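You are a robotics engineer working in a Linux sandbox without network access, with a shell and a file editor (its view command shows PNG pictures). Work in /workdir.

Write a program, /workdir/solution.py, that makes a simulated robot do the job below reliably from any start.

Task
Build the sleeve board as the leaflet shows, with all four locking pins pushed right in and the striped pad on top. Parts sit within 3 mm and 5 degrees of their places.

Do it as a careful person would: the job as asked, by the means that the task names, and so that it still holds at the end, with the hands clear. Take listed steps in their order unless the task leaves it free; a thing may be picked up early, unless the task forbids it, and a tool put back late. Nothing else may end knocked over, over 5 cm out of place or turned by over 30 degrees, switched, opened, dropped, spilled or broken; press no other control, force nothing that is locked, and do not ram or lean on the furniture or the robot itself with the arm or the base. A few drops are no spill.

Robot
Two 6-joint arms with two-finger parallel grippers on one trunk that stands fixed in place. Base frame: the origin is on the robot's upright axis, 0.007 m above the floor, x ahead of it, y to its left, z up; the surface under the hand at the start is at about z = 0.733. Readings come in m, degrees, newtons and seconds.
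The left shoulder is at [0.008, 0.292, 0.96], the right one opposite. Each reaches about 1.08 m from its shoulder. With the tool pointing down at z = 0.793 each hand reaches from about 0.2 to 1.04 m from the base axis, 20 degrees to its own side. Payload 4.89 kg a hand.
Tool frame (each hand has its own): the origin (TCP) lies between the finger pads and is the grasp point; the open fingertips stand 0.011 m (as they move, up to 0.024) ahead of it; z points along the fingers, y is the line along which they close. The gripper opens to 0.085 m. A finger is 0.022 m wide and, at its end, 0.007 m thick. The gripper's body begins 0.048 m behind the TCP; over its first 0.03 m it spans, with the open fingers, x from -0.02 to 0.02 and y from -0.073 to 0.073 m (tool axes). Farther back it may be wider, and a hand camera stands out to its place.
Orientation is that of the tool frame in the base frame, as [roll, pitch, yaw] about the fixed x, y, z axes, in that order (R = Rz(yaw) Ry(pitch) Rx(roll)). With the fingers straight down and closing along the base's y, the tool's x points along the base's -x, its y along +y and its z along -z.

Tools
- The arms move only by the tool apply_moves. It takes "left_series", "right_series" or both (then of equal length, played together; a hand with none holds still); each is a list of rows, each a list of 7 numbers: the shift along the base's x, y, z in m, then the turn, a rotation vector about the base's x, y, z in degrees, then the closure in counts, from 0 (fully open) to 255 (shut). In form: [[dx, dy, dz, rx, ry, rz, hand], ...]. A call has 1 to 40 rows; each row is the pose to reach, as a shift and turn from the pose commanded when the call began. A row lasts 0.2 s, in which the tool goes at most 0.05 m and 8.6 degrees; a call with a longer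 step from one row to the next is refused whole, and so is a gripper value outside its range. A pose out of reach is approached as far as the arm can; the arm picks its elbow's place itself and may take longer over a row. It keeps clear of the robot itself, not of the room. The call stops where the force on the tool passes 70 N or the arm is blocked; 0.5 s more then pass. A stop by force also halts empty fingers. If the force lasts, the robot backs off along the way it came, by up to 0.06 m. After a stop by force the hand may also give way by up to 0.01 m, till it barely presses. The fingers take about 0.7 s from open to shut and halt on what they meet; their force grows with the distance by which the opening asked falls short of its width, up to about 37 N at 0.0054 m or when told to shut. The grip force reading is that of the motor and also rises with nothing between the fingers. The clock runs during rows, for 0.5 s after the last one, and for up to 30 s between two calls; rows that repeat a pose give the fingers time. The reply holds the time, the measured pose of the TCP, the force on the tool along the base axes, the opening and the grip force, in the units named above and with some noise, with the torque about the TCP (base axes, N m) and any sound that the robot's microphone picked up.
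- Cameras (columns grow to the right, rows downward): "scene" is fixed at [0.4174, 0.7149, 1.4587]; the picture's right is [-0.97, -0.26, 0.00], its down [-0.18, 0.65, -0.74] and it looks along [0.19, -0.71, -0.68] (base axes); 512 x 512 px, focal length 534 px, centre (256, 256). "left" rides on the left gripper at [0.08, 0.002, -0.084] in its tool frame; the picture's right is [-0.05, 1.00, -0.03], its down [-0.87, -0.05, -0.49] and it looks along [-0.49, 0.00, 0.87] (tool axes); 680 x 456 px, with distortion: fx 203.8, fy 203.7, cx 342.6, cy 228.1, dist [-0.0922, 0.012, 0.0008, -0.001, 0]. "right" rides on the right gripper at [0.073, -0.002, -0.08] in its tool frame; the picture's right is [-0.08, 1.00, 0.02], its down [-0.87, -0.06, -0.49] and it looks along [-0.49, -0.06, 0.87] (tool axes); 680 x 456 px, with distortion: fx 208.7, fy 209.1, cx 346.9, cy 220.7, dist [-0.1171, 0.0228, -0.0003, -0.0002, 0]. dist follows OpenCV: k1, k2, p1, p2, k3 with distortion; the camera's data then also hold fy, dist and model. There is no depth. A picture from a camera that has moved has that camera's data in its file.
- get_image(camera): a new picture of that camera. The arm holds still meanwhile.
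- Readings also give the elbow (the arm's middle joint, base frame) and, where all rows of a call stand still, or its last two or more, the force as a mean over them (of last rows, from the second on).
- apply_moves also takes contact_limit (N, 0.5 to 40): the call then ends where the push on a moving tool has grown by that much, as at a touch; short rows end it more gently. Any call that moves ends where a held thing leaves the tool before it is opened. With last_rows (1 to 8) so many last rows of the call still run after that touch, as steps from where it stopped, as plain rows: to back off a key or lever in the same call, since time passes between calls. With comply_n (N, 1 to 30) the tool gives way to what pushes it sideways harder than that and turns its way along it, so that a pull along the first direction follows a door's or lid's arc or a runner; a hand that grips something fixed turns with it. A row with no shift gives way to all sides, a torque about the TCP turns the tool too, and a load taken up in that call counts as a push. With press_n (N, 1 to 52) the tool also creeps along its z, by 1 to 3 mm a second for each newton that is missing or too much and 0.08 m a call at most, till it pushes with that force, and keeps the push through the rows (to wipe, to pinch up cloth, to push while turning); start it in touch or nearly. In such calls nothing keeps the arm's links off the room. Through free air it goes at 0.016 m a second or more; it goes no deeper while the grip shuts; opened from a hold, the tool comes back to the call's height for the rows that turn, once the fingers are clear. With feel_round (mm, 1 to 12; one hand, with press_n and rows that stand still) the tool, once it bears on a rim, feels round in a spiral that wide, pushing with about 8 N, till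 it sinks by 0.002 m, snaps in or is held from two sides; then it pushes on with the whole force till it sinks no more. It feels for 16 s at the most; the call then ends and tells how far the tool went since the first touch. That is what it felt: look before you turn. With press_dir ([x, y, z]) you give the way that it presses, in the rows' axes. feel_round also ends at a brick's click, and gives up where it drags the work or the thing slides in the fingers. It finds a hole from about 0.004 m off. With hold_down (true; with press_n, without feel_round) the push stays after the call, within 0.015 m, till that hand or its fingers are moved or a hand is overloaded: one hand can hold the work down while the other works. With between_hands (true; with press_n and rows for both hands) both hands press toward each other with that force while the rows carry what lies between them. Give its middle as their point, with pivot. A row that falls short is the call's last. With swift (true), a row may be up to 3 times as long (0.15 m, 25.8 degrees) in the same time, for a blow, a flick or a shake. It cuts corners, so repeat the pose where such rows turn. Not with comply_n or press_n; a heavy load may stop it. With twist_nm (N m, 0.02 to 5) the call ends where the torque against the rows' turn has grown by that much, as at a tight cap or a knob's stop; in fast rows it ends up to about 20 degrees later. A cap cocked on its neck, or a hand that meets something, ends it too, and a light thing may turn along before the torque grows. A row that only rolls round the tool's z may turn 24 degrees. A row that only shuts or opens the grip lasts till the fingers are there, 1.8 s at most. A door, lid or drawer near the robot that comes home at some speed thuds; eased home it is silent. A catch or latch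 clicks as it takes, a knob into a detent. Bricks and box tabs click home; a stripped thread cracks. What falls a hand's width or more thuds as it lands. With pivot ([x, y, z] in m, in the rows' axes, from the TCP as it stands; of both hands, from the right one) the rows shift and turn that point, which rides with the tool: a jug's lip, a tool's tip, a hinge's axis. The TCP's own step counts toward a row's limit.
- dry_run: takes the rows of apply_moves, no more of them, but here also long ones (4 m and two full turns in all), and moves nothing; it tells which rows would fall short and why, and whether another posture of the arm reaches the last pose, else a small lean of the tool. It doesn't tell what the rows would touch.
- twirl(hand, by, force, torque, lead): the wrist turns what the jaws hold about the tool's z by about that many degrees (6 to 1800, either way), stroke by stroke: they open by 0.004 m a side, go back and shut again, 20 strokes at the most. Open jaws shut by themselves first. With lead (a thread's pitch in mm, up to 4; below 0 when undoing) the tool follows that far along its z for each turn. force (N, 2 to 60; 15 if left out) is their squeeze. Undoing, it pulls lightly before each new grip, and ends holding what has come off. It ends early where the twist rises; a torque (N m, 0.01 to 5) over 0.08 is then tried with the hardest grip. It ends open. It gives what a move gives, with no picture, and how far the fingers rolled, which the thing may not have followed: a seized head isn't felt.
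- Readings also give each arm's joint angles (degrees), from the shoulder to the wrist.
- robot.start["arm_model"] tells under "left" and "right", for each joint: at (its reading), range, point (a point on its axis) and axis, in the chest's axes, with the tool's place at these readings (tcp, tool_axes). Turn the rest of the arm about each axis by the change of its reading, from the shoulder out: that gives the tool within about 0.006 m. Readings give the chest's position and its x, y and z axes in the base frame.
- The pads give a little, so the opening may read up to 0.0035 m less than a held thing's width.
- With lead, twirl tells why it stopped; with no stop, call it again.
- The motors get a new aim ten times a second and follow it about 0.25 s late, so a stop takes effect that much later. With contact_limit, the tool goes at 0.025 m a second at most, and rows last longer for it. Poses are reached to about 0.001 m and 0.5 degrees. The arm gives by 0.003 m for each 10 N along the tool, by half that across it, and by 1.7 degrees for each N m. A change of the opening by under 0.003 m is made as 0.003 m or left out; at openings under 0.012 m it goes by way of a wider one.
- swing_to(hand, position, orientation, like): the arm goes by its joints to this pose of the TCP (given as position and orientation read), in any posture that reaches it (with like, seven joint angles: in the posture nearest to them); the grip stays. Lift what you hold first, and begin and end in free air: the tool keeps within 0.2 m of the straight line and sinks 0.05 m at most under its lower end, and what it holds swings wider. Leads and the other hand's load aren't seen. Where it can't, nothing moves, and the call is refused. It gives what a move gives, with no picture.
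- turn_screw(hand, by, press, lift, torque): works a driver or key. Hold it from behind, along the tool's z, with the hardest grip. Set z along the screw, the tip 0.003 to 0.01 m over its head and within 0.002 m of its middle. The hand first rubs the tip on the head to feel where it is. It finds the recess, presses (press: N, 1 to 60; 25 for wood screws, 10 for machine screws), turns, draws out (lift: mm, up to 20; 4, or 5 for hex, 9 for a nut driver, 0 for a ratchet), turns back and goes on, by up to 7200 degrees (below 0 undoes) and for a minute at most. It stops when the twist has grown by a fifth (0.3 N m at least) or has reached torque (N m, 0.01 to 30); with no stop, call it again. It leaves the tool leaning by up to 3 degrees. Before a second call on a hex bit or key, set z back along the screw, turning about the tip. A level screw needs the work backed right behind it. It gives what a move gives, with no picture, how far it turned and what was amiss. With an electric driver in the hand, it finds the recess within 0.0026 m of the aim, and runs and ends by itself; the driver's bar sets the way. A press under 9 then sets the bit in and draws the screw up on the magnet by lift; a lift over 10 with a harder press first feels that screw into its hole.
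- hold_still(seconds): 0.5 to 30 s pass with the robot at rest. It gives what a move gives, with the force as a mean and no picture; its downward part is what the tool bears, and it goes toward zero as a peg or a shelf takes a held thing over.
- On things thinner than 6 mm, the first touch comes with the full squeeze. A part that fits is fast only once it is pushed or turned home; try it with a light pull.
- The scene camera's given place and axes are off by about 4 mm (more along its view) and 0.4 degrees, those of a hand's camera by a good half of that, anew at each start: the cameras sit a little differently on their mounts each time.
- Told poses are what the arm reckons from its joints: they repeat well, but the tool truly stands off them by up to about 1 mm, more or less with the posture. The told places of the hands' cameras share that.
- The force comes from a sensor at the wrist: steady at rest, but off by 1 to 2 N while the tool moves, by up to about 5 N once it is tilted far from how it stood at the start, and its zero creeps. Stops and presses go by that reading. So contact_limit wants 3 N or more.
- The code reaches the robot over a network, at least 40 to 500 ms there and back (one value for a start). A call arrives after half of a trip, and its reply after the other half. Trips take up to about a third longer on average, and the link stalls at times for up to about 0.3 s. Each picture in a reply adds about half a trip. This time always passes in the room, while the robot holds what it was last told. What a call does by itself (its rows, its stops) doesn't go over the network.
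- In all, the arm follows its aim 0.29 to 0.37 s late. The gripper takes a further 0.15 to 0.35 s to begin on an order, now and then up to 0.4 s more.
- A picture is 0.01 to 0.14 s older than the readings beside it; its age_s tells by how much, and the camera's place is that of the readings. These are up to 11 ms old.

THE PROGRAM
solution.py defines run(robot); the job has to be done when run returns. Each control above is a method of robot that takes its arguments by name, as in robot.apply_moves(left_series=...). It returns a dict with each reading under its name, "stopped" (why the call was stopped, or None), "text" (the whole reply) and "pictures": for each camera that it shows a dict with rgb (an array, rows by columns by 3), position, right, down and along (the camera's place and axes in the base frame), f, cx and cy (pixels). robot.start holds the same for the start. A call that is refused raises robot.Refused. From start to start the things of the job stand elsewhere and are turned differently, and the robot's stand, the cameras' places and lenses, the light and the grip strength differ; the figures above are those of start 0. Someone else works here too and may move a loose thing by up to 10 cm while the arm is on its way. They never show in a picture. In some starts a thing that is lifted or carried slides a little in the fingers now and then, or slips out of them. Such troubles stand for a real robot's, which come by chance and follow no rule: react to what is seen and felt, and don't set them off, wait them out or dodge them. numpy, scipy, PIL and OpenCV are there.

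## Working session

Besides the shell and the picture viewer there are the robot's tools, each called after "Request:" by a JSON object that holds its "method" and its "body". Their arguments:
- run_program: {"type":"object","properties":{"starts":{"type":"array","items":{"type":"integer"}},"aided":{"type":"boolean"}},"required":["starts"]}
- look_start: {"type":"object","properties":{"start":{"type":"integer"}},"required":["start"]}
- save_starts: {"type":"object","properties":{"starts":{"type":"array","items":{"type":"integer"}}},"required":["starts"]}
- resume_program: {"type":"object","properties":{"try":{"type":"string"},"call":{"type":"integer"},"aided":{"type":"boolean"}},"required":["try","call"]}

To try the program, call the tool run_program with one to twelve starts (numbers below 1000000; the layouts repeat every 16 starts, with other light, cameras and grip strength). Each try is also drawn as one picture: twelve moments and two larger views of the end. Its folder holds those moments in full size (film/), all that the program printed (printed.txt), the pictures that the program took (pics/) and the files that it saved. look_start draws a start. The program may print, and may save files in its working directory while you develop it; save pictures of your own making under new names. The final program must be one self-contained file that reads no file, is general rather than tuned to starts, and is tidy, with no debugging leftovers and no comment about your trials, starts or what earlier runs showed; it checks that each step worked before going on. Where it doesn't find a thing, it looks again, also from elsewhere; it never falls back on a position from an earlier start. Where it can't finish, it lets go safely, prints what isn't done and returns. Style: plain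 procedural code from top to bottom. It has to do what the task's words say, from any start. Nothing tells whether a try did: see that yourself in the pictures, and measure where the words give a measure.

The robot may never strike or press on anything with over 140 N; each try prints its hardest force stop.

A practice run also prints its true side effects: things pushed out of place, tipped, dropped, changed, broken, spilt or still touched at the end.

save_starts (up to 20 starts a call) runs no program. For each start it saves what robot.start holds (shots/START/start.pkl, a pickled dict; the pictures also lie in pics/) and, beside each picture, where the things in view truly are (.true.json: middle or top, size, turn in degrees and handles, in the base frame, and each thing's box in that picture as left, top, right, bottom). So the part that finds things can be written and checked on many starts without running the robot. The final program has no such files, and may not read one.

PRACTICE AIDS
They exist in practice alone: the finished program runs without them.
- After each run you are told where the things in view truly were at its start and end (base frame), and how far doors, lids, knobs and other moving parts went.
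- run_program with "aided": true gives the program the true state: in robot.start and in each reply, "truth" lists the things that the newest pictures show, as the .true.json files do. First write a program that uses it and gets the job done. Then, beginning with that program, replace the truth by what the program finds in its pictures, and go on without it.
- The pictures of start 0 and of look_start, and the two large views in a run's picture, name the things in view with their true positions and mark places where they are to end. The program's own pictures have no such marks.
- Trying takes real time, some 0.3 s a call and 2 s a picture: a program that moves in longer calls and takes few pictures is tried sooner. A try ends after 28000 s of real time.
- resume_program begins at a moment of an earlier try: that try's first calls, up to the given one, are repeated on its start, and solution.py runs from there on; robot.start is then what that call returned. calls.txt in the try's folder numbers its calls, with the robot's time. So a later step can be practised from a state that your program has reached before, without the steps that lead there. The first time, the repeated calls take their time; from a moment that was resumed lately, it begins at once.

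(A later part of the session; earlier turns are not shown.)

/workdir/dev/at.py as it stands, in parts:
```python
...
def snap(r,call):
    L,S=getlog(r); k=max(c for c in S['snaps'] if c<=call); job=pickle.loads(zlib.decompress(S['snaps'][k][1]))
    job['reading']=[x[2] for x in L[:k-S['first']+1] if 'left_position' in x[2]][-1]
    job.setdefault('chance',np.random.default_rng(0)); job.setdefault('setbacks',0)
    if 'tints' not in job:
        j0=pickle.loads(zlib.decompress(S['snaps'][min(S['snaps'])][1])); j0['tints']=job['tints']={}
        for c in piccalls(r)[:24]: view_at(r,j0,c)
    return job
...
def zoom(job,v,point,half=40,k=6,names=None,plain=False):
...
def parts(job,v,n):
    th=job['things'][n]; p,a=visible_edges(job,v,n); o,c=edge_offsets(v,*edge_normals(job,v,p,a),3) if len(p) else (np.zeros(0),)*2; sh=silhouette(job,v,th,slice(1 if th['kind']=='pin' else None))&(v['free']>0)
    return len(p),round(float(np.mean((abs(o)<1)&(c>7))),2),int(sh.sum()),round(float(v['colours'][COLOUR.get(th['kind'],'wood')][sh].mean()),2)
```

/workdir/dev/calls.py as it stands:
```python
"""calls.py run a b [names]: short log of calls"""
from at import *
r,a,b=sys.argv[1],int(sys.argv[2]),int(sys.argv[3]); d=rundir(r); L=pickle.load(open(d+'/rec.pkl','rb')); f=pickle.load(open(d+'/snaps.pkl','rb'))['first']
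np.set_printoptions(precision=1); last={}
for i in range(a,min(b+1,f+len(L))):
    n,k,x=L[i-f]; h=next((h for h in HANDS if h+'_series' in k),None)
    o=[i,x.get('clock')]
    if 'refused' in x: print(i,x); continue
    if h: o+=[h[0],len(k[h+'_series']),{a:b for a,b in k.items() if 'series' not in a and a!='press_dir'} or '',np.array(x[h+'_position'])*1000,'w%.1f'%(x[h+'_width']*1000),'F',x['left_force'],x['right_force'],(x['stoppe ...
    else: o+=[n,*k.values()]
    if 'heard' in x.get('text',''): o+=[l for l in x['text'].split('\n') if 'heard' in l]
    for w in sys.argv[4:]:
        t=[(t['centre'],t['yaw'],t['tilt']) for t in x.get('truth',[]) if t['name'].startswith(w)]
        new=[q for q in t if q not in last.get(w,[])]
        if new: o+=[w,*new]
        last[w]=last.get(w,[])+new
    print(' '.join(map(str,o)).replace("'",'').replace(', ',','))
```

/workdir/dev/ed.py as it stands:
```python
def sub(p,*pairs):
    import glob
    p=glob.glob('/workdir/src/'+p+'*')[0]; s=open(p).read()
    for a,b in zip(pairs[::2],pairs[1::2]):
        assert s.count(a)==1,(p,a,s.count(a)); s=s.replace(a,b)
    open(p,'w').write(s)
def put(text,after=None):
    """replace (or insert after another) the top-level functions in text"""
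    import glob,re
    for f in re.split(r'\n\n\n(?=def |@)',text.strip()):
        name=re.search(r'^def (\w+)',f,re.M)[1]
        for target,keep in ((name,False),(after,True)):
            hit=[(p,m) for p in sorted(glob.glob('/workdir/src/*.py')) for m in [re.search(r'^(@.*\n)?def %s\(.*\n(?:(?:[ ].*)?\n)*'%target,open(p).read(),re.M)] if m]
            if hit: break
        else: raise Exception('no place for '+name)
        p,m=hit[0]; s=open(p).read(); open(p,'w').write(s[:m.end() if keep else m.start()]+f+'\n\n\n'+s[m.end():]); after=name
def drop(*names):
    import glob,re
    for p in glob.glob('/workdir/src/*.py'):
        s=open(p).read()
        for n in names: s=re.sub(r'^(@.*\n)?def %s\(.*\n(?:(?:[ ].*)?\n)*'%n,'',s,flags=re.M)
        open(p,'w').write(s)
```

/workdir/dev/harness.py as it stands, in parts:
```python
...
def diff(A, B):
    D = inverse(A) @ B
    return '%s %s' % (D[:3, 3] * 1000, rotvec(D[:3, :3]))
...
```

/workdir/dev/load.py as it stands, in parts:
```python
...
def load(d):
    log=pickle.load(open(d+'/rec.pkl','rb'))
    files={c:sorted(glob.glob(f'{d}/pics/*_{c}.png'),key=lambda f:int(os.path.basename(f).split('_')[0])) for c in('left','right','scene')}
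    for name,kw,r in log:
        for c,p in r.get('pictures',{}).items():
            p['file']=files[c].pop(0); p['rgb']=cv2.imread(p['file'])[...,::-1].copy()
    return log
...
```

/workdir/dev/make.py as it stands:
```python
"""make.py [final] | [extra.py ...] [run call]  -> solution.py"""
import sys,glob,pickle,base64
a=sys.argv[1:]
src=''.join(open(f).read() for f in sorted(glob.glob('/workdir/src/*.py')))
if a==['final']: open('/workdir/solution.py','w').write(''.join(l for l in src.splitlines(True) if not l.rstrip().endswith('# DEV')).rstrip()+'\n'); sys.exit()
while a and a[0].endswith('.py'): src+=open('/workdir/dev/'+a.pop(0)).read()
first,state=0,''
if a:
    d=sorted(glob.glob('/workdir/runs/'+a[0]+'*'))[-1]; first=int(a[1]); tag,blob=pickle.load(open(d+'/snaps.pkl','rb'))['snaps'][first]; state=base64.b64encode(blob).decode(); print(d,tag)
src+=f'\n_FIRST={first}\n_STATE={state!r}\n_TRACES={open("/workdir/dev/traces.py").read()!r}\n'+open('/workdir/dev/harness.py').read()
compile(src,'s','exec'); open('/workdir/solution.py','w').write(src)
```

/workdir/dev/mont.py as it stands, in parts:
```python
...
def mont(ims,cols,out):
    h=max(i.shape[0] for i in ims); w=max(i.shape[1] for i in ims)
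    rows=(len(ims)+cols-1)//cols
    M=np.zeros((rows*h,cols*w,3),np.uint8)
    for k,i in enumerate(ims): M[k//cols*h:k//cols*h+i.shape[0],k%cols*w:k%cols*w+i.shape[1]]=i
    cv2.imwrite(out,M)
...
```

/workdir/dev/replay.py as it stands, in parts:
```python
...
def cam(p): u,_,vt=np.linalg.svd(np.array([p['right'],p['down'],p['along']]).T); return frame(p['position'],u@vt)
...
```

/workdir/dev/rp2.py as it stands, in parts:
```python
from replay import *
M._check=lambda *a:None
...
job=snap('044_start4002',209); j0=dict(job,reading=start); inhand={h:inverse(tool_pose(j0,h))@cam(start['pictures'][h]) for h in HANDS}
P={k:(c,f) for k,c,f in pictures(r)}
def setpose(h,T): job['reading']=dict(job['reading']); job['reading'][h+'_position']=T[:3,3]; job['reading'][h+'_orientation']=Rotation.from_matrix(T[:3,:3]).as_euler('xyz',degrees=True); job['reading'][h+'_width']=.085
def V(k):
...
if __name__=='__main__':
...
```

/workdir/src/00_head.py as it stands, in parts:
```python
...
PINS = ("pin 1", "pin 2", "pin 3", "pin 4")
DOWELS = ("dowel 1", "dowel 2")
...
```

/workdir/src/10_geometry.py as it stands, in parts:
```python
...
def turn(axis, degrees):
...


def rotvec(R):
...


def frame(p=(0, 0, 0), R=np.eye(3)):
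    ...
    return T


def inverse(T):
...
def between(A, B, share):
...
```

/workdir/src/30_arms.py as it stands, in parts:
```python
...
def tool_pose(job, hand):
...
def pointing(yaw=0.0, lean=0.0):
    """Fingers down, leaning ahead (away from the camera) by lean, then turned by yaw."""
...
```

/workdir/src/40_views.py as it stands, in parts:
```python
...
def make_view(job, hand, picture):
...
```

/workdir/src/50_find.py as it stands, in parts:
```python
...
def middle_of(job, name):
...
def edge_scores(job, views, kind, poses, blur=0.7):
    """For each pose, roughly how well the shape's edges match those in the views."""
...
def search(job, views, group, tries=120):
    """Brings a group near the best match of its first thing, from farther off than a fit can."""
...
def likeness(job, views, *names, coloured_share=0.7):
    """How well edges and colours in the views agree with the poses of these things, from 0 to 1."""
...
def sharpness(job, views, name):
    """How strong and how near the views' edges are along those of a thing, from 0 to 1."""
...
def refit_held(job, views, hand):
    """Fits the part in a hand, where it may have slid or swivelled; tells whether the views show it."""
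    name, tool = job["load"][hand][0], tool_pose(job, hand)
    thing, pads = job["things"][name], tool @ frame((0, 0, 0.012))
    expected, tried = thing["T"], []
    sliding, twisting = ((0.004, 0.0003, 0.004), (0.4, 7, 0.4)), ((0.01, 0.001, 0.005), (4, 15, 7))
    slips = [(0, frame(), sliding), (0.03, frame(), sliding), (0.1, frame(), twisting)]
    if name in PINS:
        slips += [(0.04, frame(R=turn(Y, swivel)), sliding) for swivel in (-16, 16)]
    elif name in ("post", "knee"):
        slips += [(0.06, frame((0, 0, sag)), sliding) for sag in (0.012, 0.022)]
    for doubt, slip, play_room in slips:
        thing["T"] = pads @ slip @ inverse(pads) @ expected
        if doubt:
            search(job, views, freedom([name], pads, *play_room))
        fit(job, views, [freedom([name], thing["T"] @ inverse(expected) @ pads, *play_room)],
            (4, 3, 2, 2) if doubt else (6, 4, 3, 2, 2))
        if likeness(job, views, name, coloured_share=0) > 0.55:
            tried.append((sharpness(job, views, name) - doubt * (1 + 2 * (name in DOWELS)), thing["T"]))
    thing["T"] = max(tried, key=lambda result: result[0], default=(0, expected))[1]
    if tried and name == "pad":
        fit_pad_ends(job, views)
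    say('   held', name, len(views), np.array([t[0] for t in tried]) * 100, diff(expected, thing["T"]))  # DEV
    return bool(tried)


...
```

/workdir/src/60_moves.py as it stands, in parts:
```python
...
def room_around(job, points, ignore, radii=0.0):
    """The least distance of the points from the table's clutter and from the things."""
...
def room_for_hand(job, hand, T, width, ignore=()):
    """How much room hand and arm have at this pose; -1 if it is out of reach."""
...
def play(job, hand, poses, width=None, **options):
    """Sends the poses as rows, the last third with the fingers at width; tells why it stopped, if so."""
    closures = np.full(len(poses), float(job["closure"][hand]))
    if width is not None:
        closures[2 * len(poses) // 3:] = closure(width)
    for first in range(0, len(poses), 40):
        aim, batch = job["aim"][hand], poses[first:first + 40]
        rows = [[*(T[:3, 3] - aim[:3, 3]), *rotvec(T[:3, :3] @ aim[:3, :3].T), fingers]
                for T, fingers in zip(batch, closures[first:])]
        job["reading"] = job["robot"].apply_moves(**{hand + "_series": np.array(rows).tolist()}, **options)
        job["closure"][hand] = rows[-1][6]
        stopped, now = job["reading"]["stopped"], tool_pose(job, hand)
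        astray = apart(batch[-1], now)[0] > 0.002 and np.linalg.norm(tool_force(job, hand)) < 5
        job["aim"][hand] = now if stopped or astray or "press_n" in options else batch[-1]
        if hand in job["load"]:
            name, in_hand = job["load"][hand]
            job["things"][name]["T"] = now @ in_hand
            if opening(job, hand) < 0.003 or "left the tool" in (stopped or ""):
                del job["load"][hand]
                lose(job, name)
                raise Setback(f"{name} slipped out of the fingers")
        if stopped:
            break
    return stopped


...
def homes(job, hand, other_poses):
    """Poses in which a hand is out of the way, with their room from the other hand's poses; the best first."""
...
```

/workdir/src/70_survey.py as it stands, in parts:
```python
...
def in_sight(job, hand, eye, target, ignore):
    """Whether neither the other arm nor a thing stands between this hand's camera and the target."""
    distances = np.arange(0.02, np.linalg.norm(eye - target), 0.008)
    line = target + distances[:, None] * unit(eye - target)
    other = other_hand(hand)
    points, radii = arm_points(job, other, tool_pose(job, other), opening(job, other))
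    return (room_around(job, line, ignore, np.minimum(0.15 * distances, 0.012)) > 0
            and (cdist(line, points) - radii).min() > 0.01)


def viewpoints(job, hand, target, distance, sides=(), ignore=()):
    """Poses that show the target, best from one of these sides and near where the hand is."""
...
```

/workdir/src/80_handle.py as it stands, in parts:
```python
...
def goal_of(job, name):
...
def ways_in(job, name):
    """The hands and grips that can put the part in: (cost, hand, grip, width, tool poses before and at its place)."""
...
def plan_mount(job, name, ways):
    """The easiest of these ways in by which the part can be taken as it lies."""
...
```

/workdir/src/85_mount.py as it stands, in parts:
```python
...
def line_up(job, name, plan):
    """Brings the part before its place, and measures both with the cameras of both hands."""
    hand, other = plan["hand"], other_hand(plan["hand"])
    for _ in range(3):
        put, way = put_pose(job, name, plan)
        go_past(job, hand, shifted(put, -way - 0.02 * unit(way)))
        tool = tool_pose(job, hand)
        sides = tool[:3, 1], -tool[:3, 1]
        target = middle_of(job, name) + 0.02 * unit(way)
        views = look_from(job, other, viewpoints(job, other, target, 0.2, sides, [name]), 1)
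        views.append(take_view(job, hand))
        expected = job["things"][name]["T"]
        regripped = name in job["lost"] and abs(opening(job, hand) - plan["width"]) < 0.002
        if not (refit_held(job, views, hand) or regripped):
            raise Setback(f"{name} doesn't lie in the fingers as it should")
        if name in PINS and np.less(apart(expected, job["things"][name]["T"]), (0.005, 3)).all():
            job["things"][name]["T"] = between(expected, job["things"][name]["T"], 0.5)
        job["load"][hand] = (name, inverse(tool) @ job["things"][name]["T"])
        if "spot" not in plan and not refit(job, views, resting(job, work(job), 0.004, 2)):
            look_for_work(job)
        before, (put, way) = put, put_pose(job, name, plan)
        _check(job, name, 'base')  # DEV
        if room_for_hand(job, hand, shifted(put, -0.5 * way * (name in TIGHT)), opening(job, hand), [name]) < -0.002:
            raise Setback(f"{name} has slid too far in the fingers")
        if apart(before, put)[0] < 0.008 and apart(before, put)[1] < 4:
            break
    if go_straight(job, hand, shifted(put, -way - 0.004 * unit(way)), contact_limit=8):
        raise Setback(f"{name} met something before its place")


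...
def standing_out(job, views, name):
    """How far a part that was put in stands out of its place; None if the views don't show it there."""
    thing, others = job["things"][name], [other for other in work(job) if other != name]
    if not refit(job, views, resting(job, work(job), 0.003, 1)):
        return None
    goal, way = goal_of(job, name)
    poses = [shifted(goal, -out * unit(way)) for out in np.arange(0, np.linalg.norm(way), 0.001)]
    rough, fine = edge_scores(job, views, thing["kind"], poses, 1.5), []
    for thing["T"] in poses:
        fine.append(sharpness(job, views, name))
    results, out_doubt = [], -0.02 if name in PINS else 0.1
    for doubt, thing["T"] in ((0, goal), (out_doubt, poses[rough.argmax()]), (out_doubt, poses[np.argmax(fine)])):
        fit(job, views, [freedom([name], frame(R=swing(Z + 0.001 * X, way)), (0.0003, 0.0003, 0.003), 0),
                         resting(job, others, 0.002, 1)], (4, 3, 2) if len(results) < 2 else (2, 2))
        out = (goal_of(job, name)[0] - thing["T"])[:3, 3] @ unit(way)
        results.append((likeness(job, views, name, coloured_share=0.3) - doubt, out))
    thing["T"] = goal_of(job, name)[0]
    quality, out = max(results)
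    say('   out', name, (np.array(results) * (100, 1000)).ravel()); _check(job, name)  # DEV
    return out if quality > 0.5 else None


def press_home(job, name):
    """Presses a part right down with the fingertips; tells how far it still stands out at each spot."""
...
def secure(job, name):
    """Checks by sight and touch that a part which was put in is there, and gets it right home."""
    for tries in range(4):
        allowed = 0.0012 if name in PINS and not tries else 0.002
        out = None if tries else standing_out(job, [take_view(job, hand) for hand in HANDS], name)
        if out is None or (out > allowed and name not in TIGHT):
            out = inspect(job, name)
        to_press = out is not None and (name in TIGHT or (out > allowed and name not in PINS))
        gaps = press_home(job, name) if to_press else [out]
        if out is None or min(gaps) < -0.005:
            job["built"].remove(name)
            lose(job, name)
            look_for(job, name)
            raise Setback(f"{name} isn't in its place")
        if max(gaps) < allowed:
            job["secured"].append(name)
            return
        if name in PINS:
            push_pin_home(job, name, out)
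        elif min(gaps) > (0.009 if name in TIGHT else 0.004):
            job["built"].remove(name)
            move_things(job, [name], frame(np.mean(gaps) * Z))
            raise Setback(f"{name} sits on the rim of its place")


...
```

View /tmp/d.png

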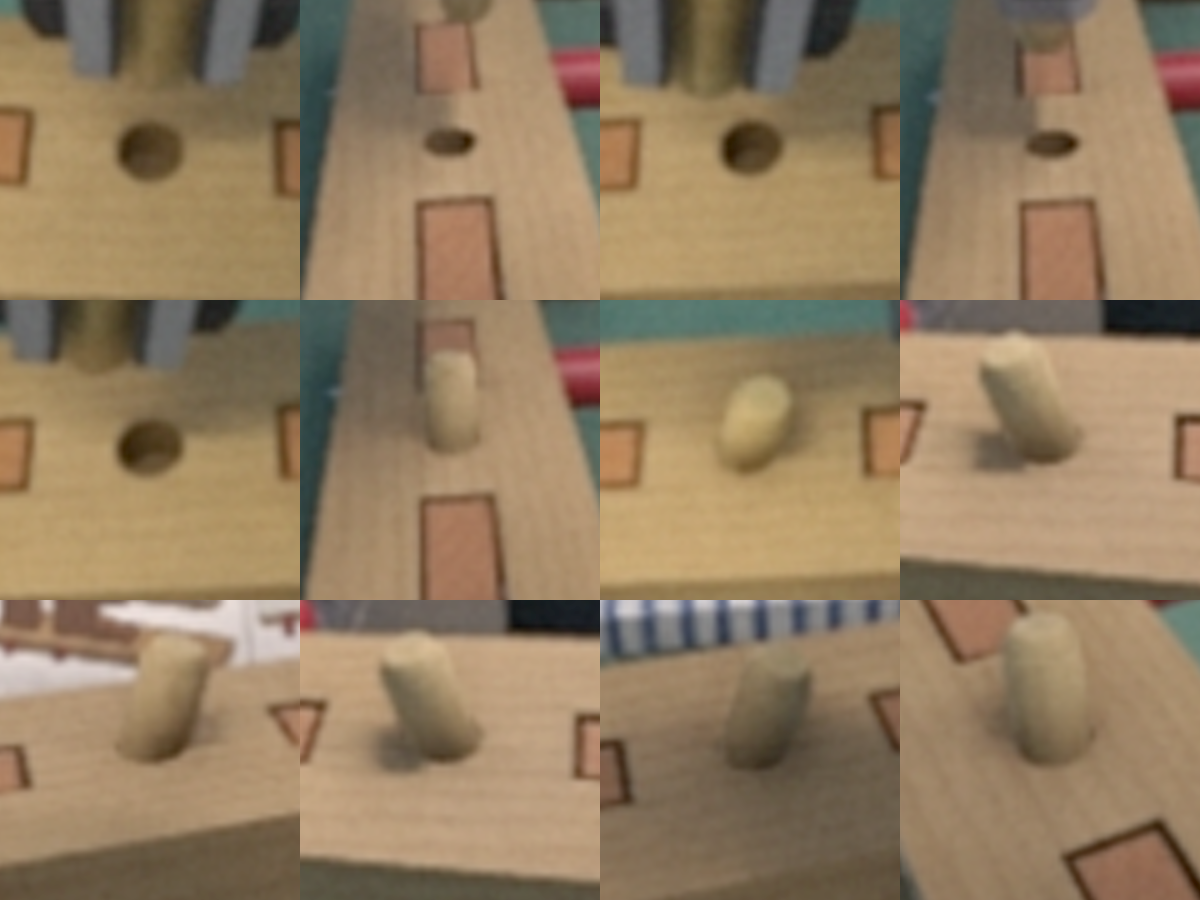

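```bash
cd /workdir/dev; export OPENBLAS_NUM_THREADS=1; cat > rp3.py <<'E'
from rp2 import *
import rp2
name='dowel 1'; j=snap('044_start4002',193); plan=plan_mount(j,name,ways_in(j,name)); print(plan['hand'],plan['grip'])
job['built'].remove(name); hand='right'; job['load']={hand:(name,inverse(plan['grip']))}
def W(k):
    c,f=P[k]; p=json.load(open(f)); p['rgb']=cv2.imread(f[:-4]+'png')[...,::-1].copy(); return c,p
ims=[]
for ks in ((239,),(242,243),(248,249)):
    setpose('left',homes(job,'left',[])[0][1])
    for k in ks: c,p=W(k); setpose(c,cam(p)@inverse(inhand[c]))
    job['reading']['right_width']=.012; tool=tool_pose(job,hand); job['things'][name]['T']=tool@job['load'][hand][1]
    print(ks,'tool',tool[:3,3]*1000,rotvec(tool[:3,:3]@pointing().T))
    vs=[make_view(job,*W(k)) for k in ks]; print(' before',likeness(job,vs,name,coloured_share=0),sharpness(job,vs,name))
    ims+=[zoom(job,v,middle_of(job,name),30,5,[name]) for v in vs]
    refit_held(job,vs,hand); job['load'][hand]=(name,inverse(tool)@job['things'][name]['T'])
    ims+=[zoom(job,v,middle_of(job,name),30,5,[name]) for v in vs]
    if ks==(239,):
        target=middle_of(job,name)-.02*Z
        for T in itertools.islice(viewpoints(job,'left',target,.2,(tool[:3,1],-tool[:3,1]),[name]),12): print('  vp',T[:3,3]*1000,round(room_for_hand(job,'left',T,.085),3))
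mont(ims,4,'/tmp/d.png')
E
python3 rp3.py; python3 calls.py 044_start4002 196 209 dowel | cut -c1-170; sed -n 195,232p ../runs/043_start4002/calls.txt | tr '\n' ';' | sed 's/apply_moves/m/g'
```

```text
right [[-1.    0.   -0.    0.  ]
 [ 0.    1.    0.    0.  ]
 [-0.   -0.   -1.    0.02]
 [ 0.    0.    0.    1.  ]]
(239,) tool [725.44 104.74 933.18] [ 0.23 -0.04  9.87]
 before 0.9333333333333333 0.6060281060505414
   held dowel 1 1 [48.59 40.09 35.19] [-0.23 -0.05 -0.47] [-0.01  4.37 -0.  ]
  vp [ 537.61  104.74 1045.7 ] -0.009
(242, 243) tool [719.75 101.58 939.75] [10.67  1.34 10.14]
 before 0.92 0.9015485598803039
   held dowel 1 2 [97.39 73.11 46.02] [ 0.06 -0.06  0.41] [-0.02  0.28 -0.  ]
(248, 249) tool [722.38 103.76 934.23] [11.55 -3.82  9.99]
 before 0.84 0.808344053312966
   held dowel 1 2 [87.55 51.55] [-0.43 -0.03  0.23] [-0.   -0.84  0.  ]
196 515.7 r 3  [ 856.4 -398.1  806.1] w34.4 F [1.6,1.3,-0.6] [0.3,0.6,0.9]  dowel ([0.856,-0.398,0.755],-102.0,0) ([0.83,-0.362,0.755],48.0,0)
197 517.9 r 4 {contact_limit: 8} [ 856.  -398.4  776.2] w34.4 F [1.3,1.1,-0.7] [0.8,0.8,1.1] 
198 519.8 r 1  [ 856.  -398.4  776.1] w12.0 F [1.6,1.0,-0.5] [0.6,0.9,1.2] 
199 522.0 r 4 {contact_limit: 8} [ 855.9 -398.6  806. ] w12.0 F [1.5,1.0,-0.6] [0.2,1.0,0.2]  dowel ([0.856,-0.398,0.785],-102.0,0)
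200 527.9 l 25  [ 430.4  419.3 1131.3] w0.0 F [-0.4,0.5,-0.1] [0.2,0.5,0.7] 
201 534.7 r 29  [725.7 105.3 933.7] w12.0 F [-0.6,0.5,-0.1] [-0.1,0.5,1.1]  dowel ([0.725,0.105,0.913],-90.0,0)
202 None get_image right dowel ([0.725,0.105,0.912],-90.0,0)
203 537.2 r 3 {contact_limit: 8} [724.1 105.2 919.5] w12.0 F [-0.5,0.6,-0.3] [-0.4,1.0,1.1]  dowel ([0.725,0.105,0.898],-90.0,3)
204 540.4 r 14 {contact_limit: 9} [724.1 105.2 904.5] w12.0 F [-0.6,0.9,-0.3] [0.2,1.3,2.1] stopped in row 13 (rig dowel ([0.725,0.105,0.883],-90.0,3)
205 542.8 r 8 {press_n: 28} [723.9 105.1 902.9] w12.0 F [-0.7,0.7,-0.3] [-0.4,1.6,26.7]  dowel ([0.725,0.105,0.882],-90.0,4)
206 544.2 r 3  [723.9 105.1 902.8] w12.0 F [-0.5,0.9,-0.2] [2.4,3.4,9.5]  dowel ([0.725,0.105,0.882],-90.0,3)
207 545.6 r 3  [723.8 105.  902.9] w12.0 F [-0.4,0.8,-0.3] [1.8,2.8,3.3]  dowel ([0.724,0.105,0.882],-90.0,3)
208 547.1 r 1  [723.  104.5 902.1] w26.4 F [-0.4,0.5,-0.1] [0.1,0.4,1.2] 
209 549.4 r 4  [720.5 104.7 946.6] w45.6 F [-0.5,0.7,-0.2] [0.0,0.9,0.4] 
195 534.8 s get_image;196 535.3 s get_image;197 546.0 s m;198 546.1 s get_image;199 548.7 s m;200 551.0 s m;201 552.8 s m;202 555.0 s m;203 561.0 s m;204 568.0 s m;205 568.4 s get_image;206 570.6 s m;207 575.2 s m;208 575.3 s get_image;209 575.8 s get_image;210 581.1 s m;211 582.6 s m;212 587.2 s m;213 587.4 s get_image;214 587.7 s get_image;215 590.3 s m;216 593.1 s m;217 595.6 s m;218 597.0 s m;219 598.5 s m;220 599.9 s m;221 601.5 s m;222 601.7 s get_image;223 602.1 s get_image;224 608.5 s m;225 611.0 s m;226 613.0 s m;227 616.2 s m;228 617.7 s m;229 619.1 s m;230 620.5 s m;231 622.2 s m;232 626.3 s m;
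```

View /tmp/d.png

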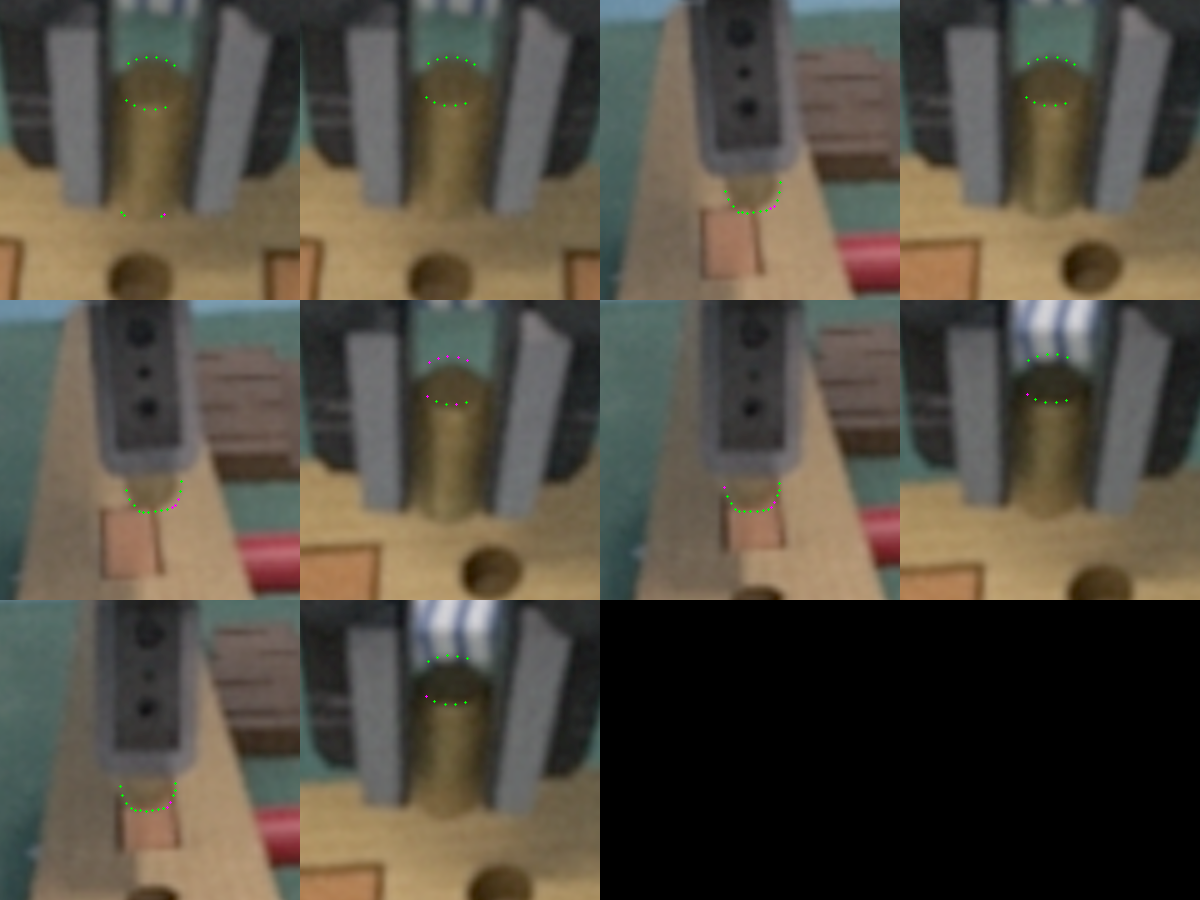

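```bash
cd /workdir; cat runs/03[2-9]*/trace.txt runs/04*/trace.txt | grep " held " | sed -E 's/^[0-9]+ +held ([a-z]+)( [0-9])? ([0-9]) .*/\1 \3/' | sort | uniq -c; python3 - <<'E'
import glob,re,numpy as np
for f in sorted(glob.glob('/workdir/runs/03[2-9]*/trace.txt')+glob.glob('/workdir/runs/04*/trace.txt')):
    for l in open(f):
        if ' held ' in l:
            a=[np.array(x.split(),float) for x in re.findall(r'\[([^\]]*)\]',l)]
            single=re.search(r' 1 \[',l)
            if abs(a[2][[0,2]]).max()>1 or abs(a[2][1])>5 or abs(a[1]).max()>4 or single: print(f.split('/')[-2],l.strip())
E
```

```text
      1 114    at [ 2.4  0.7 -0.2] F [-1.2 -0.7 -0.2] ['press_n', 'press_dir', 'feel_round'] it sank and bears again, or is held from
     34 arm 2
      7 dowel 1
     54 dowel 2
      2 knee 1
     47 knee 2
     29 pad 2
    128 pin 2
     35 post 2
032_start144 250    held pad 2 [91.7 87.8 82.3] [ 1.8  0.4 -0.6] [-1.9 -0.2  0.1]
032_start145 263    held pad 2 [92.6 84.  75.3] [-0.1 -0.3 -1.2] [ 1.4  0.2 -0.1]
032_start148 97    held knee 2 [86.1 79. ] [  4.7   0.2 -12.7] [0.3 0.3 0.2]
032_start148 332    held pad 2 [93.7 91.2 85.2] [ 4.8  0.7 -1.1] [-2.1  0.  -0.1]
032_start148 348    held pad 2 [81.  84.9 71.9] [-5.5  0.2 -0.8] [-0.9 -0.1  0.1]
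032_start149 288    held pad 2 [92.3 89.5 77.8] [-2.1 -0.1 -3. ] [1.8 0.1 0. ]
037_start161 262    held pad 2 [91.3 87.5 82.2] [ 0.2  0.6 -0.5] [-2.5 -0.1  0. ]
037_start164 223    held dowel 1 2 [77.3 55.9 36.6] [0.8 0.4 1.4] [ 1.5 -2.5 -0. ]
037_start164 303    held pad 2 [88.2 85.2 80.2] [-0.2  0.1  0.4] [-1.9  0.   0.1]
037_start170 344    held pad 2 [94.3 68.4 82.5] [ 1.2  0.  -0.4] [ 1.9 -0.1 -0.3]
038_start162 227    held knee 1 [79.7 77.  69.6] [-0.  -2.1 -0.7] [-3.   0.   0.1]
038_start162 359    held dowel 1 1 [58.8 50.9] [-1.2 -0.1 -2. ] [ 0.  -2.7  0. ]
038_start162 414    held pad 2 [85.1 80.4 68.1] [0.5 0.7 0.3] [-1.5 -0.1  0.4]
038_start163 271    held pad 2 [91.1 87.7 78.8] [-0.7  0.6 -1.9] [-2.5  0.1 -0. ]
038_start165 232    held dowel 2 2 [99.3 90.2 55.4] [ 0.1 -0.1 -0.2] [-1.2 -1.9 -0. ]
038_start165 257    held pad 2 [91.2 87.6 82. ] [ 0.4  0.3 -0.3] [-2.5 -0.2  0. ]
038_start166 231    held dowel 1 1 [45.  34.6 31.9] [0. 0. 0.] [ 0. -3.  0.]
038_start166 323    held pad 2 [92.5 87.8 80.1] [ 0.2  0.4 -1. ] [-2.4 -0.   0.1]
038_start186 287    held pad 2 [82.2 84.2 77.4] [ 0.2 -0.  -0.2] [-1.8 -0.1  0.2]
039_start3007 75    held post 2 [73.7 76.8 69.9] [ 0.6 -0.1 -4.8] [-0.2  0.1  0.2]
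039_start3007 298    held pad 2 [81.8 76.8 71.7] [ 0.2  0.  -1. ] [-2.2 -0.4 -0.1]
039_start3015 216    held dowel 1 2 [82.1 73.5 51.5] [ 0.6 -1.3 -1. ] [1.6 1.  0. ]
039_start3015 270    held pad 2 [89.5 84.1 80.1] [-0.2  0.1 -0.8] [-3.1 -0.  -0. ]
039_start3029 270    held pad 2 [86.4 82.4 74.7] [-0.5  0.6 -1.5] [-2.2 -0.1  0.1]
039_start3035 255    held pad 2 [89.2 85.4 71.7] [ 2.   0.5 -1.8] [-2.1 -0.   0.1]
040_start3000 267    held pad 2 [94.6 80.3 67. ] [ 0.6  0.2 -0.3] [-1.7  0.  -0. ]
040_start3001 190    held dowel 1 2 [81.2 72. ] [ 0.   0.  -0.5] [-1.9  1.   0. ]
040_start3001 240    held pad 2 [81.1 85.7 73.1] [-0.4  0.2 -1.2] [-2.9  0.4 -0.1]
040_start3004 69    held knee 2 [85.4 76.5] [ 0.8  0.2 -5. ] [0.  1.3 0.1]
040_start3004 131    held arm 2 [94.2 87.3] [-5.5  0.3 -5.4] [0.5 1.8 0.2]
040_start3004 193    held dowel 1 2 [84.4 77.6] [-0.8 -0.4 -0.4] [ 1.1 -1.8 -0. ]
040_start3004 217    held dowel 2 1 [69.9 35.8 47.1] [ 0.6 -0.9 -0.8] [1.6 0.9 0. ]
040_start3004 241    held pad 2 [93.1 90.  83. ] [-1.1 -0.  -2.5] [2.1 0.4 0.1]
040_start3005 189    held dowel 1 1 [58.4 49. ] [0.  0.3 0.3] [3.3 0.  0. ]
040_start3005 214    held dowel 2 2 [95.2 86. ] [-0.5 -1.  -0.9] [ 1.3 -0.7 -0. ]
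040_start3005 241    held pad 2 [89.7 86.7 80.7] [ 1.3 -0.1 -0.2] [-2.7  0.2 -0.1]
040_start3022 218    held dowel 1 1 [40.1 29.7  6.2] [-0.6 -0.2  0.1] [ 0.1  0.1 -0.1]
040_start3022 258    held dowel 2 2 [86.2 75.8 51.1] [-0.1  0.1  0.2] [-1.2 -2.1 -0. ]
042_start11 94    held post 2 [58.2 82.  75.2] [-0.4  0.1 -7.7] [ 0.1 -0.5  0.2]Traceback (most recent call last):
  File "<stdin>", line 5, in <module>
ValueError: could not convert string to float: "'press_n',"
```

```bash
cd /workdir/dev; export OPENBLAS_NUM_THREADS=1; cat > /tmp/e.py <<'E'
from ed import *
sub('50','''    slips = [(0, frame(), sliding), (0.03, frame(), sliding), (0.1, frame(), twisting)]
    if name in PINS:
''','''    slips = [(0, frame(), sliding), (0.03, frame(), sliding), (0.1, frame(), twisting)]
    if name in DOWELS:
        slips[1:] = [(0.09, frame(), sliding)]
    elif name in PINS:
''','''- doubt * (1 + 2 * (name in DOWELS)), thing''','''- doubt, thing''')
sub('70','''    return (room_around(job, line, ignore, np.minimum(0.15 * distances, 0.012)) > 0
            and (cdist(line, points) - radii).min() > 0.01)''','''    cone = np.minimum(0.15 * distances, 0.012)
    return room_around(job, line, ignore, cone) > 0 and ((cdist(line, points) - radii).min(1) > cone).all()''')
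sub('85','''            job["things"][name]["T"] = between(expected, job["things"][name]["T"], 0.5)
''','''            job["things"][name]["T"] = between(expected, job["things"][name]["T"], 0.5)
        elif name in DOWELS and len(views) < 2:
            job["things"][name]["T"] = expected
''','''    rough, fine = edge_scores(''','''    if name in DOWELS:
        cocked = itertools.product(range(0, 360, 30), (10, 20))
        poses += [goal @ frame(R=turn(turn(Z, yaw) @ X, tilt)) @ frame(0.01 * Z) for yaw, tilt in cocked]
    rough, fine = edge_scores(''')
E
PYTHONPATH=. python3 /tmp/e.py; python3 rp3.py | head -20; cat > rp4.py <<'E'
from rp2 import *
for ks in ((257,258),(270,272),(275,277)): print(standing_out(job,[V(k) for k in ks],'dowel 1'))
E
python3 rp4.py
```

```text
right [[-1.    0.   -0.    0.  ]
 [ 0.    1.    0.    0.  ]
 [-0.   -0.   -1.    0.02]
 [ 0.    0.    0.    1.  ]]
(239,) tool [725.44 104.74 933.18] [ 0.23 -0.04  9.87]
 before 0.9333333333333333 0.6060281060505414
   held dowel 1 1 [48.59 40.09] [-0.23 -0.05 -0.47] [-0.01  4.37 -0.  ]
  vp [ 704.97  219.66 1008.7 ] 0.049
  vp [ 666.89  205.8  1008.7 ] 0.032
  vp [ 745.49  219.66 1008.7 ] 0.085
  vp [ 692.65  289.51 1045.7 ] 0.045
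  vp [ 631.42  267.23 1045.7 ] 0.019
  vp [ 757.81  289.51 1045.7 ] 0.085
  vp [ 783.57  205.8  1008.7 ] 0.088
  vp [ 700.67  244.04 1089.02] 0.046
  vp [ 581.5   225.34 1045.7 ] -0.03
  vp [ 654.5   227.24 1089.02] 0.041
  vp [ 749.79  244.04 1089.02] 0.073
  vp [ 616.87  195.66 1089.02] 0.033
(242, 243) tool [719.75 101.58 939.75] [10.67  1.34 10.14]
   refit arm 2 [np.float64(0.88)] [ 0.43 -0.47  0.  ] [-0.   -0.    0.24]
   out dowel 1 [58.06 -1.9  52.16  8.09 54.86  8.28]
-0.0019040843278404778
   refit arm 2 [np.float64(0.93)] [-0.32  0.69  0.  ] [ 0.    0.   -0.03]
   out dowel 1 [46.27 -0.63 35.31  8.68 45.42  9.14]
None
   refit arm 2 [np.float64(0.92)] [-0.07  0.36  0.  ] [-0.   -0.    0.01]
   out dowel 1 [33.82 -0.87 44.76  8.77 44.76  8.79]
None
```

```bash
cd /workdir/dev; export OPENBLAS_NUM_THREADS=1; cat > rp4.py <<'E'
from rp2 import *
_l=M.likeness; ims=[]
def lik(job,vs,*n,**k):
    if n==('dowel 1',):
        T=job['things'][n[0]]['T']; print(diff(goal_of(job,n[0])[0],T),[parts(job,v,n[0]) for v in vs],sharpness(job,vs,n[0])); ims.extend(zoom(job,v,T[:3,3],20,5,n) for v in vs)
    return _l(job,vs,*n,**k)
M.likeness=lik
for ks in ((257,258),(270,272),(275,277)): print(standing_out(job,[V(k) for k in ks],'dowel 1'))
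mont(ims,6,'/tmp/d.png')
E
python3 rp4.py
```

```text
   refit arm 2 [np.float64(0.88)] [ 0.43 -0.47  0.  ] [-0.   -0.    0.24]
[-0.04 -0.47 -1.9 ] [ 0.  0. -0.] [(30, 0.67, 258, 1.0), (32, 0.5, 247, 1.0)] 0.6050781182179004
[ 2.35 -1.    8.09] [10.   17.32  0.01] [(28, 0.5, 290, 1.0), (46, 0.7, 240, 1.0)] 0.7318335178775918
[ 2.44 -1.1   8.28] [10.   17.32  0.01] [(28, 0.57, 280, 1.0), (46, 0.7, 244, 1.0)] 0.7351545841568932
   out dowel 1 [58.06 -1.9  52.16  8.09 54.86  8.28]
-0.0019040843278404778
   refit arm 2 [np.float64(0.93)] [-0.32  0.69  0.  ] [ 0.    0.   -0.03]
[ 0.59  0.32 -0.63] [ 0.  0. -0.] [(34, 0.44, 406, 1.0), (33, 0.48, 440, 1.0)] 0.5631480207549617
[2.87 1.2  8.68] [-10.    17.32   0.  ] [(43, 0.35, 424, 1.0), (21, 0.67, 464, 1.0)] 0.6232895501342826
[1.76 1.44 9.14] [-5.    8.66  0.  ] [(42, 0.67, 421, 1.0), (41, 0.44, 475, 1.0)] 0.726126964851144
   out dowel 1 [46.27 -0.63 35.31  8.68 45.42  9.14]
None
   refit arm 2 [np.float64(0.92)] [-0.07  0.36  0.  ] [-0.   -0.    0.01]
[ 0.17  0.54 -0.87] [0. 0. 0.] [(34, 0.29, 409, 1.0), (34, 0.38, 410, 1.0)] 0.4174041330200528
[ 2.84 -1.08  8.77] [10.   17.32  0.01] [(41, 0.37, 464, 1.0), (43, 0.72, 414, 1.0)] 0.659325356290091
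[ 2.87 -1.11  8.79] [10.   17.32  0.01] [(41, 0.34, 463, 1.0), (43, 0.74, 417, 1.0)] 0.660842921986122
   out dowel 1 [33.82 -0.87 44.76  8.77 44.76  8.79]
None
```

View /tmp/d.png

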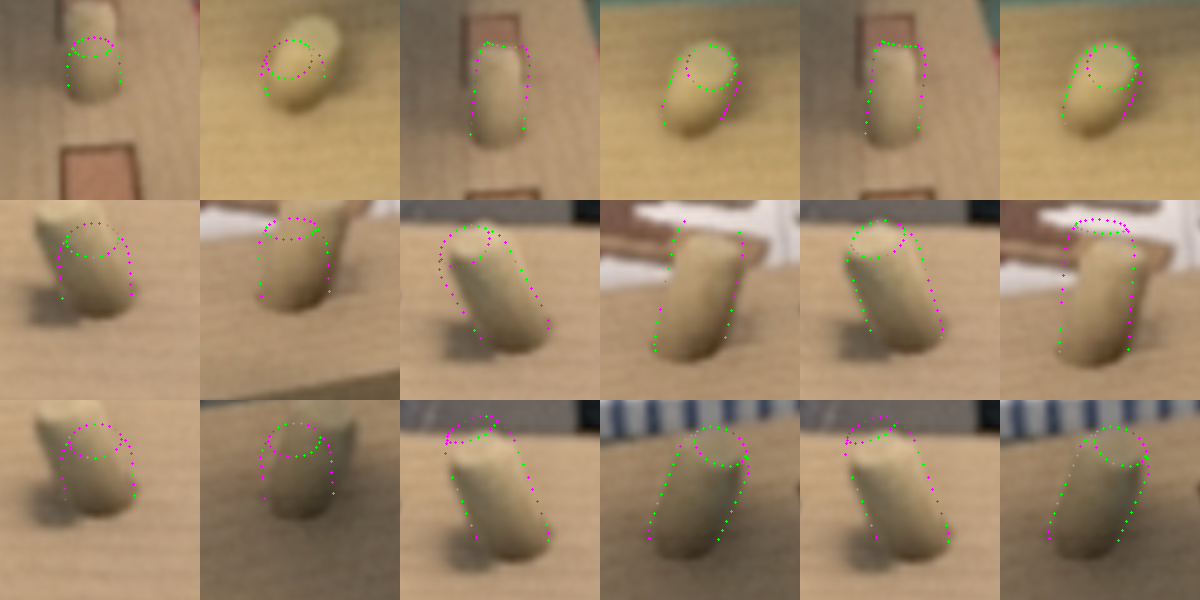

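```bash
cd /workdir/dev; export OPENBLAS_NUM_THREADS=1; cat > /tmp/e.py <<'E'
from ed import *
sub('85','''    if name in DOWELS:
        cocked = itertools.product(range(0, 360, 30), (10, 20))
        poses += [goal @ frame(R=turn(turn(Z, yaw) @ X, tilt)) @ frame(0.01 * Z) for yaw, tilt in cocked]
''','',
'''    """Checks by sight and touch that a part which was put in is there, and gets it right home."""''',
'''    """Checks by sight and touch that a part which was put in is there, and gets it right home.

    A dowel that is cocked in its hole is hard to make out, so it gets a press before it counts as missing."""''',
'''        to_press = out is not None''','''        if out is None and name in DOWELS and not tries:
            press_home(job, name)
            continue
        to_press = out is not None''')
E
PYTHONPATH=. python3 /tmp/e.py; python3 make.py; cd ..; python3 -c "import solution" ; cd dev; (timeout 550 python3 fake.py 044_start4004 2 8 10 1 > /tmp/f1.txt 2>&1 & timeout 550 python3 fake.py 3 5 7 9 13 > /tmp/f2.txt 2>&1; wait); cat /tmp/f1.txt /tmp/f2.txt
```

```text
4004 0 OK 32s y-0.60 b0.019 MOVE pd:l45
4002 0 OK 40s y-0.59 b0.016 MOVE ke:l45; noside knee; pd:l35
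3000 0 OK 26s y-0.60 b0.016 MOVE am:l0
186 0 OK 20s y-0.60 b0.016 
161 0 OK 21s y-0.58 b0.015 MOVE ke:l45
163 0 OK 38s y-0.63 b0.016 MOVE ke:l30
3029 0 OK 29s y-0.57 b0.020 MOVE ke:l30
3015 0 OK 18s y-0.57 b0.016 
3001 0 OK 15s y-0.65 b0.018 
3005 0 OK 16s y-0.60 b0.016 
```

Request:
{"method": "run_program", "body": {"starts": [4004,4002,180,178], "aided": true}}

```text
start 4004: the program ran to its end; ended at 903 s after 330 calls; force stops 0; side effects: none; picture: runs/045_start4004/film.png
truly, at the start (base frame, m): base board middle [0.751, 0.05, 0.749], turned -87.0 degrees; straight post middle [0.653, 0.352, 0.799], turned 9.0 degrees; knee post middle [0.947, 0.512, 0.793], turned 99.0 degrees; arm board middle [0.865, 0.078, 0.747], turned -92.0 degrees; locking pin middle [0.768, -0.201, 0.754], turned -127.0 degrees; locking pin middle [0.737, -0.241, 0.754], turned -127.0 degrees; locking pin middle [0.707, -0.28, 0.754], turned -127.0 degrees; locking pin middle [0.677, -0.32, 0.754], turned -127.0 degrees; dowel middle [0.863, -0.283, 0.75], turned 173.0 degrees; dowel middle [0.806, -0.434, 0.75], turned -40.0 degrees; striped pad middle [0.985, -0.051, 0.747], turned -79.0 degrees; pin rest middle [0.723, -0.261, 0.747], turned -127.0 degrees; post holder middle [0.766, 0.47, 0.75], turned -108.0 degrees
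truly, at the end (base frame, m): base board middle [0.753, 0.05, 0.749], turned -88.0 degrees; straight post middle [0.749, 0.195, 0.803], turned -88.0 degrees; knee post middle [0.752, 0.075, 0.803], turned -89.0 degrees; arm board middle [0.753, 0.051, 0.855], turned -89.0 degrees; locking pin middle [0.724, 0.194, 0.751], turned -88.0 degrees; locking pin middle [0.727, 0.109, 0.75], turned -88.0 degrees; locking pin middle [0.744, 0.111, 0.854], turned -88.0 degrees; locking pin middle [0.74, 0.195, 0.854], turned -88.0 degrees; striped pad middle [0.753, 0.051, 0.875], turned -88.0 degrees
pin 4 has slid too far in the fingers
no hand could lift pad where it lay
the sleeve board is built
real 954 s, cpu 126 s

start 4002: the program ran to its end; ended at 712 s after 289 calls; force stops 0; side effects: none; picture: runs/045_start4002/film.png
truly, at the start (base frame, m): base board middle [0.74, -0.002, 0.753], turned -80.0 degrees; straight post middle [0.652, 0.239, 0.805], turned 179.0 degrees; knee post middle [0.74, 0.569, 0.758], turned -112.0 degrees; arm board middle [0.872, -0.018, 0.752], turned -88.0 degrees; locking pin middle [0.709, -0.278, 0.759], turned -87.0 degrees; locking pin middle [0.713, -0.329, 0.759], turned -87.0 degrees; locking pin middle [0.716, -0.38, 0.759], turned -87.0 degrees; locking pin middle [0.719, -0.432, 0.759], turned -87.0 degrees; dowel middle [0.856, -0.398, 0.755], turned -102.0 degrees; dowel middle [0.83, -0.362, 0.755], turned 48.0 degrees; striped pad middle [0.952, 0.041, 0.752], turned -90.0 degrees; pin rest middle [0.715, -0.355, 0.752], turned -87.0 degrees; post holder middle [0.746, 0.374, 0.754], turned -93.0 degrees
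truly, at the end (base frame, m): base board middle [0.742, 0.0, 0.753], turned -80.0 degrees; straight post middle [0.717, 0.147, 0.809], turned 99.0 degrees; knee post middle [0.737, 0.024, 0.809], turned -81.0 degrees; arm board middle [0.741, 0.0, 0.863], turned -81.0 degrees; locking pin middle [0.692, 0.142, 0.755], turned -80.0 degrees; locking pin middle [0.708, 0.145, 0.863], turned -81.0 degrees; locking pin middle [0.706, 0.056, 0.755], turned -80.0 degrees; locking pin middle [0.724, 0.06, 0.862], turned -80.0 degrees; striped pad middle [0.74, 0.0, 0.883], turned -81.0 degrees
the sleeve board is built
real 778 s, cpu 97 s

start 180: the program ran to its end; ended at 785 s after 311 calls; force stops 0; side effects: none; picture: runs/045_start180/film.png
truly, at the start (base frame, m): base board middle [0.751, 0.05, 0.749], turned -87.0 degrees; straight post middle [0.653, 0.352, 0.799], turned 9.0 degrees; knee post middle [0.947, 0.521, 0.793], turned 98.0 degrees; arm board middle [0.865, 0.078, 0.747], turned -92.0 degrees; locking pin middle [0.768, -0.201, 0.754], turned -127.0 degrees; locking pin middle [0.737, -0.241, 0.754], turned -127.0 degrees; locking pin middle [0.707, -0.28, 0.754], turned -127.0 degrees; locking pin middle [0.677, -0.32, 0.754], turned -127.0 degrees; dowel middle [0.863, -0.283, 0.75], turned 173.0 degrees; dowel middle [0.806, -0.434, 0.75], turned -40.0 degrees; striped pad middle [0.985, -0.051, 0.747], turned -79.0 degrees; pin rest middle [0.723, -0.261, 0.747], turned -127.0 degrees; post holder middle [0.766, 0.47, 0.75], turned -108.0 degrees
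truly, at the end (base frame, m): base board middle [0.753, 0.051, 0.749], turned -88.0 degrees; straight post middle [0.748, 0.196, 0.803], turned -89.0 degrees; knee post middle [0.752, 0.075, 0.803], turned -89.0 degrees; arm board middle [0.752, 0.052, 0.855], turned -89.0 degrees; locking pin middle [0.722, 0.195, 0.751], turned -88.0 degrees; locking pin middle [0.726, 0.11, 0.75], turned -88.0 degrees; locking pin middle [0.739, 0.196, 0.855], turned -89.0 degrees; locking pin middle [0.743, 0.111, 0.855], turned -88.0 degrees; striped pad middle [0.751, 0.051, 0.875], turned -89.0 degrees
no hand could lift pad where it lay
the sleeve board is built
real 829 s, cpu 115 s

start 178: the program ran to its end; ended at 706 s after 284 calls; force stops 0; side effects: none; picture: runs/045_start178/film.png
truly, at the start (base frame, m): base board middle [0.74, -0.002, 0.753], turned -80.0 degrees; straight post middle [0.652, 0.239, 0.805], turned 179.0 degrees; knee post middle [0.74, 0.569, 0.758], turned -112.0 degrees; arm board middle [0.872, -0.018, 0.752], turned -88.0 degrees; locking pin middle [0.709, -0.278, 0.759], turned -87.0 degrees; locking pin middle [0.713, -0.329, 0.759], turned -87.0 degrees; locking pin middle [0.716, -0.38, 0.759], turned -87.0 degrees; locking pin middle [0.719, -0.432, 0.759], turned -87.0 degrees; dowel middle [0.856, -0.398, 0.755], turned -102.0 degrees; dowel middle [0.83, -0.362, 0.755], turned 48.0 degrees; striped pad middle [0.952, 0.041, 0.752], turned -90.0 degrees; pin rest middle [0.715, -0.355, 0.752], turned -87.0 degrees; post holder middle [0.746, 0.374, 0.754], turned -93.0 degrees
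truly, at the end (base frame, m): base board middle [0.741, -0.002, 0.753], turned -80.0 degrees; straight post middle [0.715, 0.145, 0.809], turned 100.0 degrees; knee post middle [0.736, 0.023, 0.809], turned -80.0 degrees; arm board middle [0.74, -0.001, 0.863], turned -80.0 degrees; locking pin middle [0.705, 0.054, 0.755], turned -80.0 degrees; locking pin middle [0.722, 0.058, 0.863], turned -80.0 degrees; locking pin middle [0.706, 0.144, 0.862], turned -80.0 degrees; locking pin middle [0.689, 0.14, 0.756], turned -80.0 degrees; striped pad middle [0.739, -0.001, 0.883], turned -80.0 degrees
the sleeve board is built
real 763 s, cpu 95 s
```

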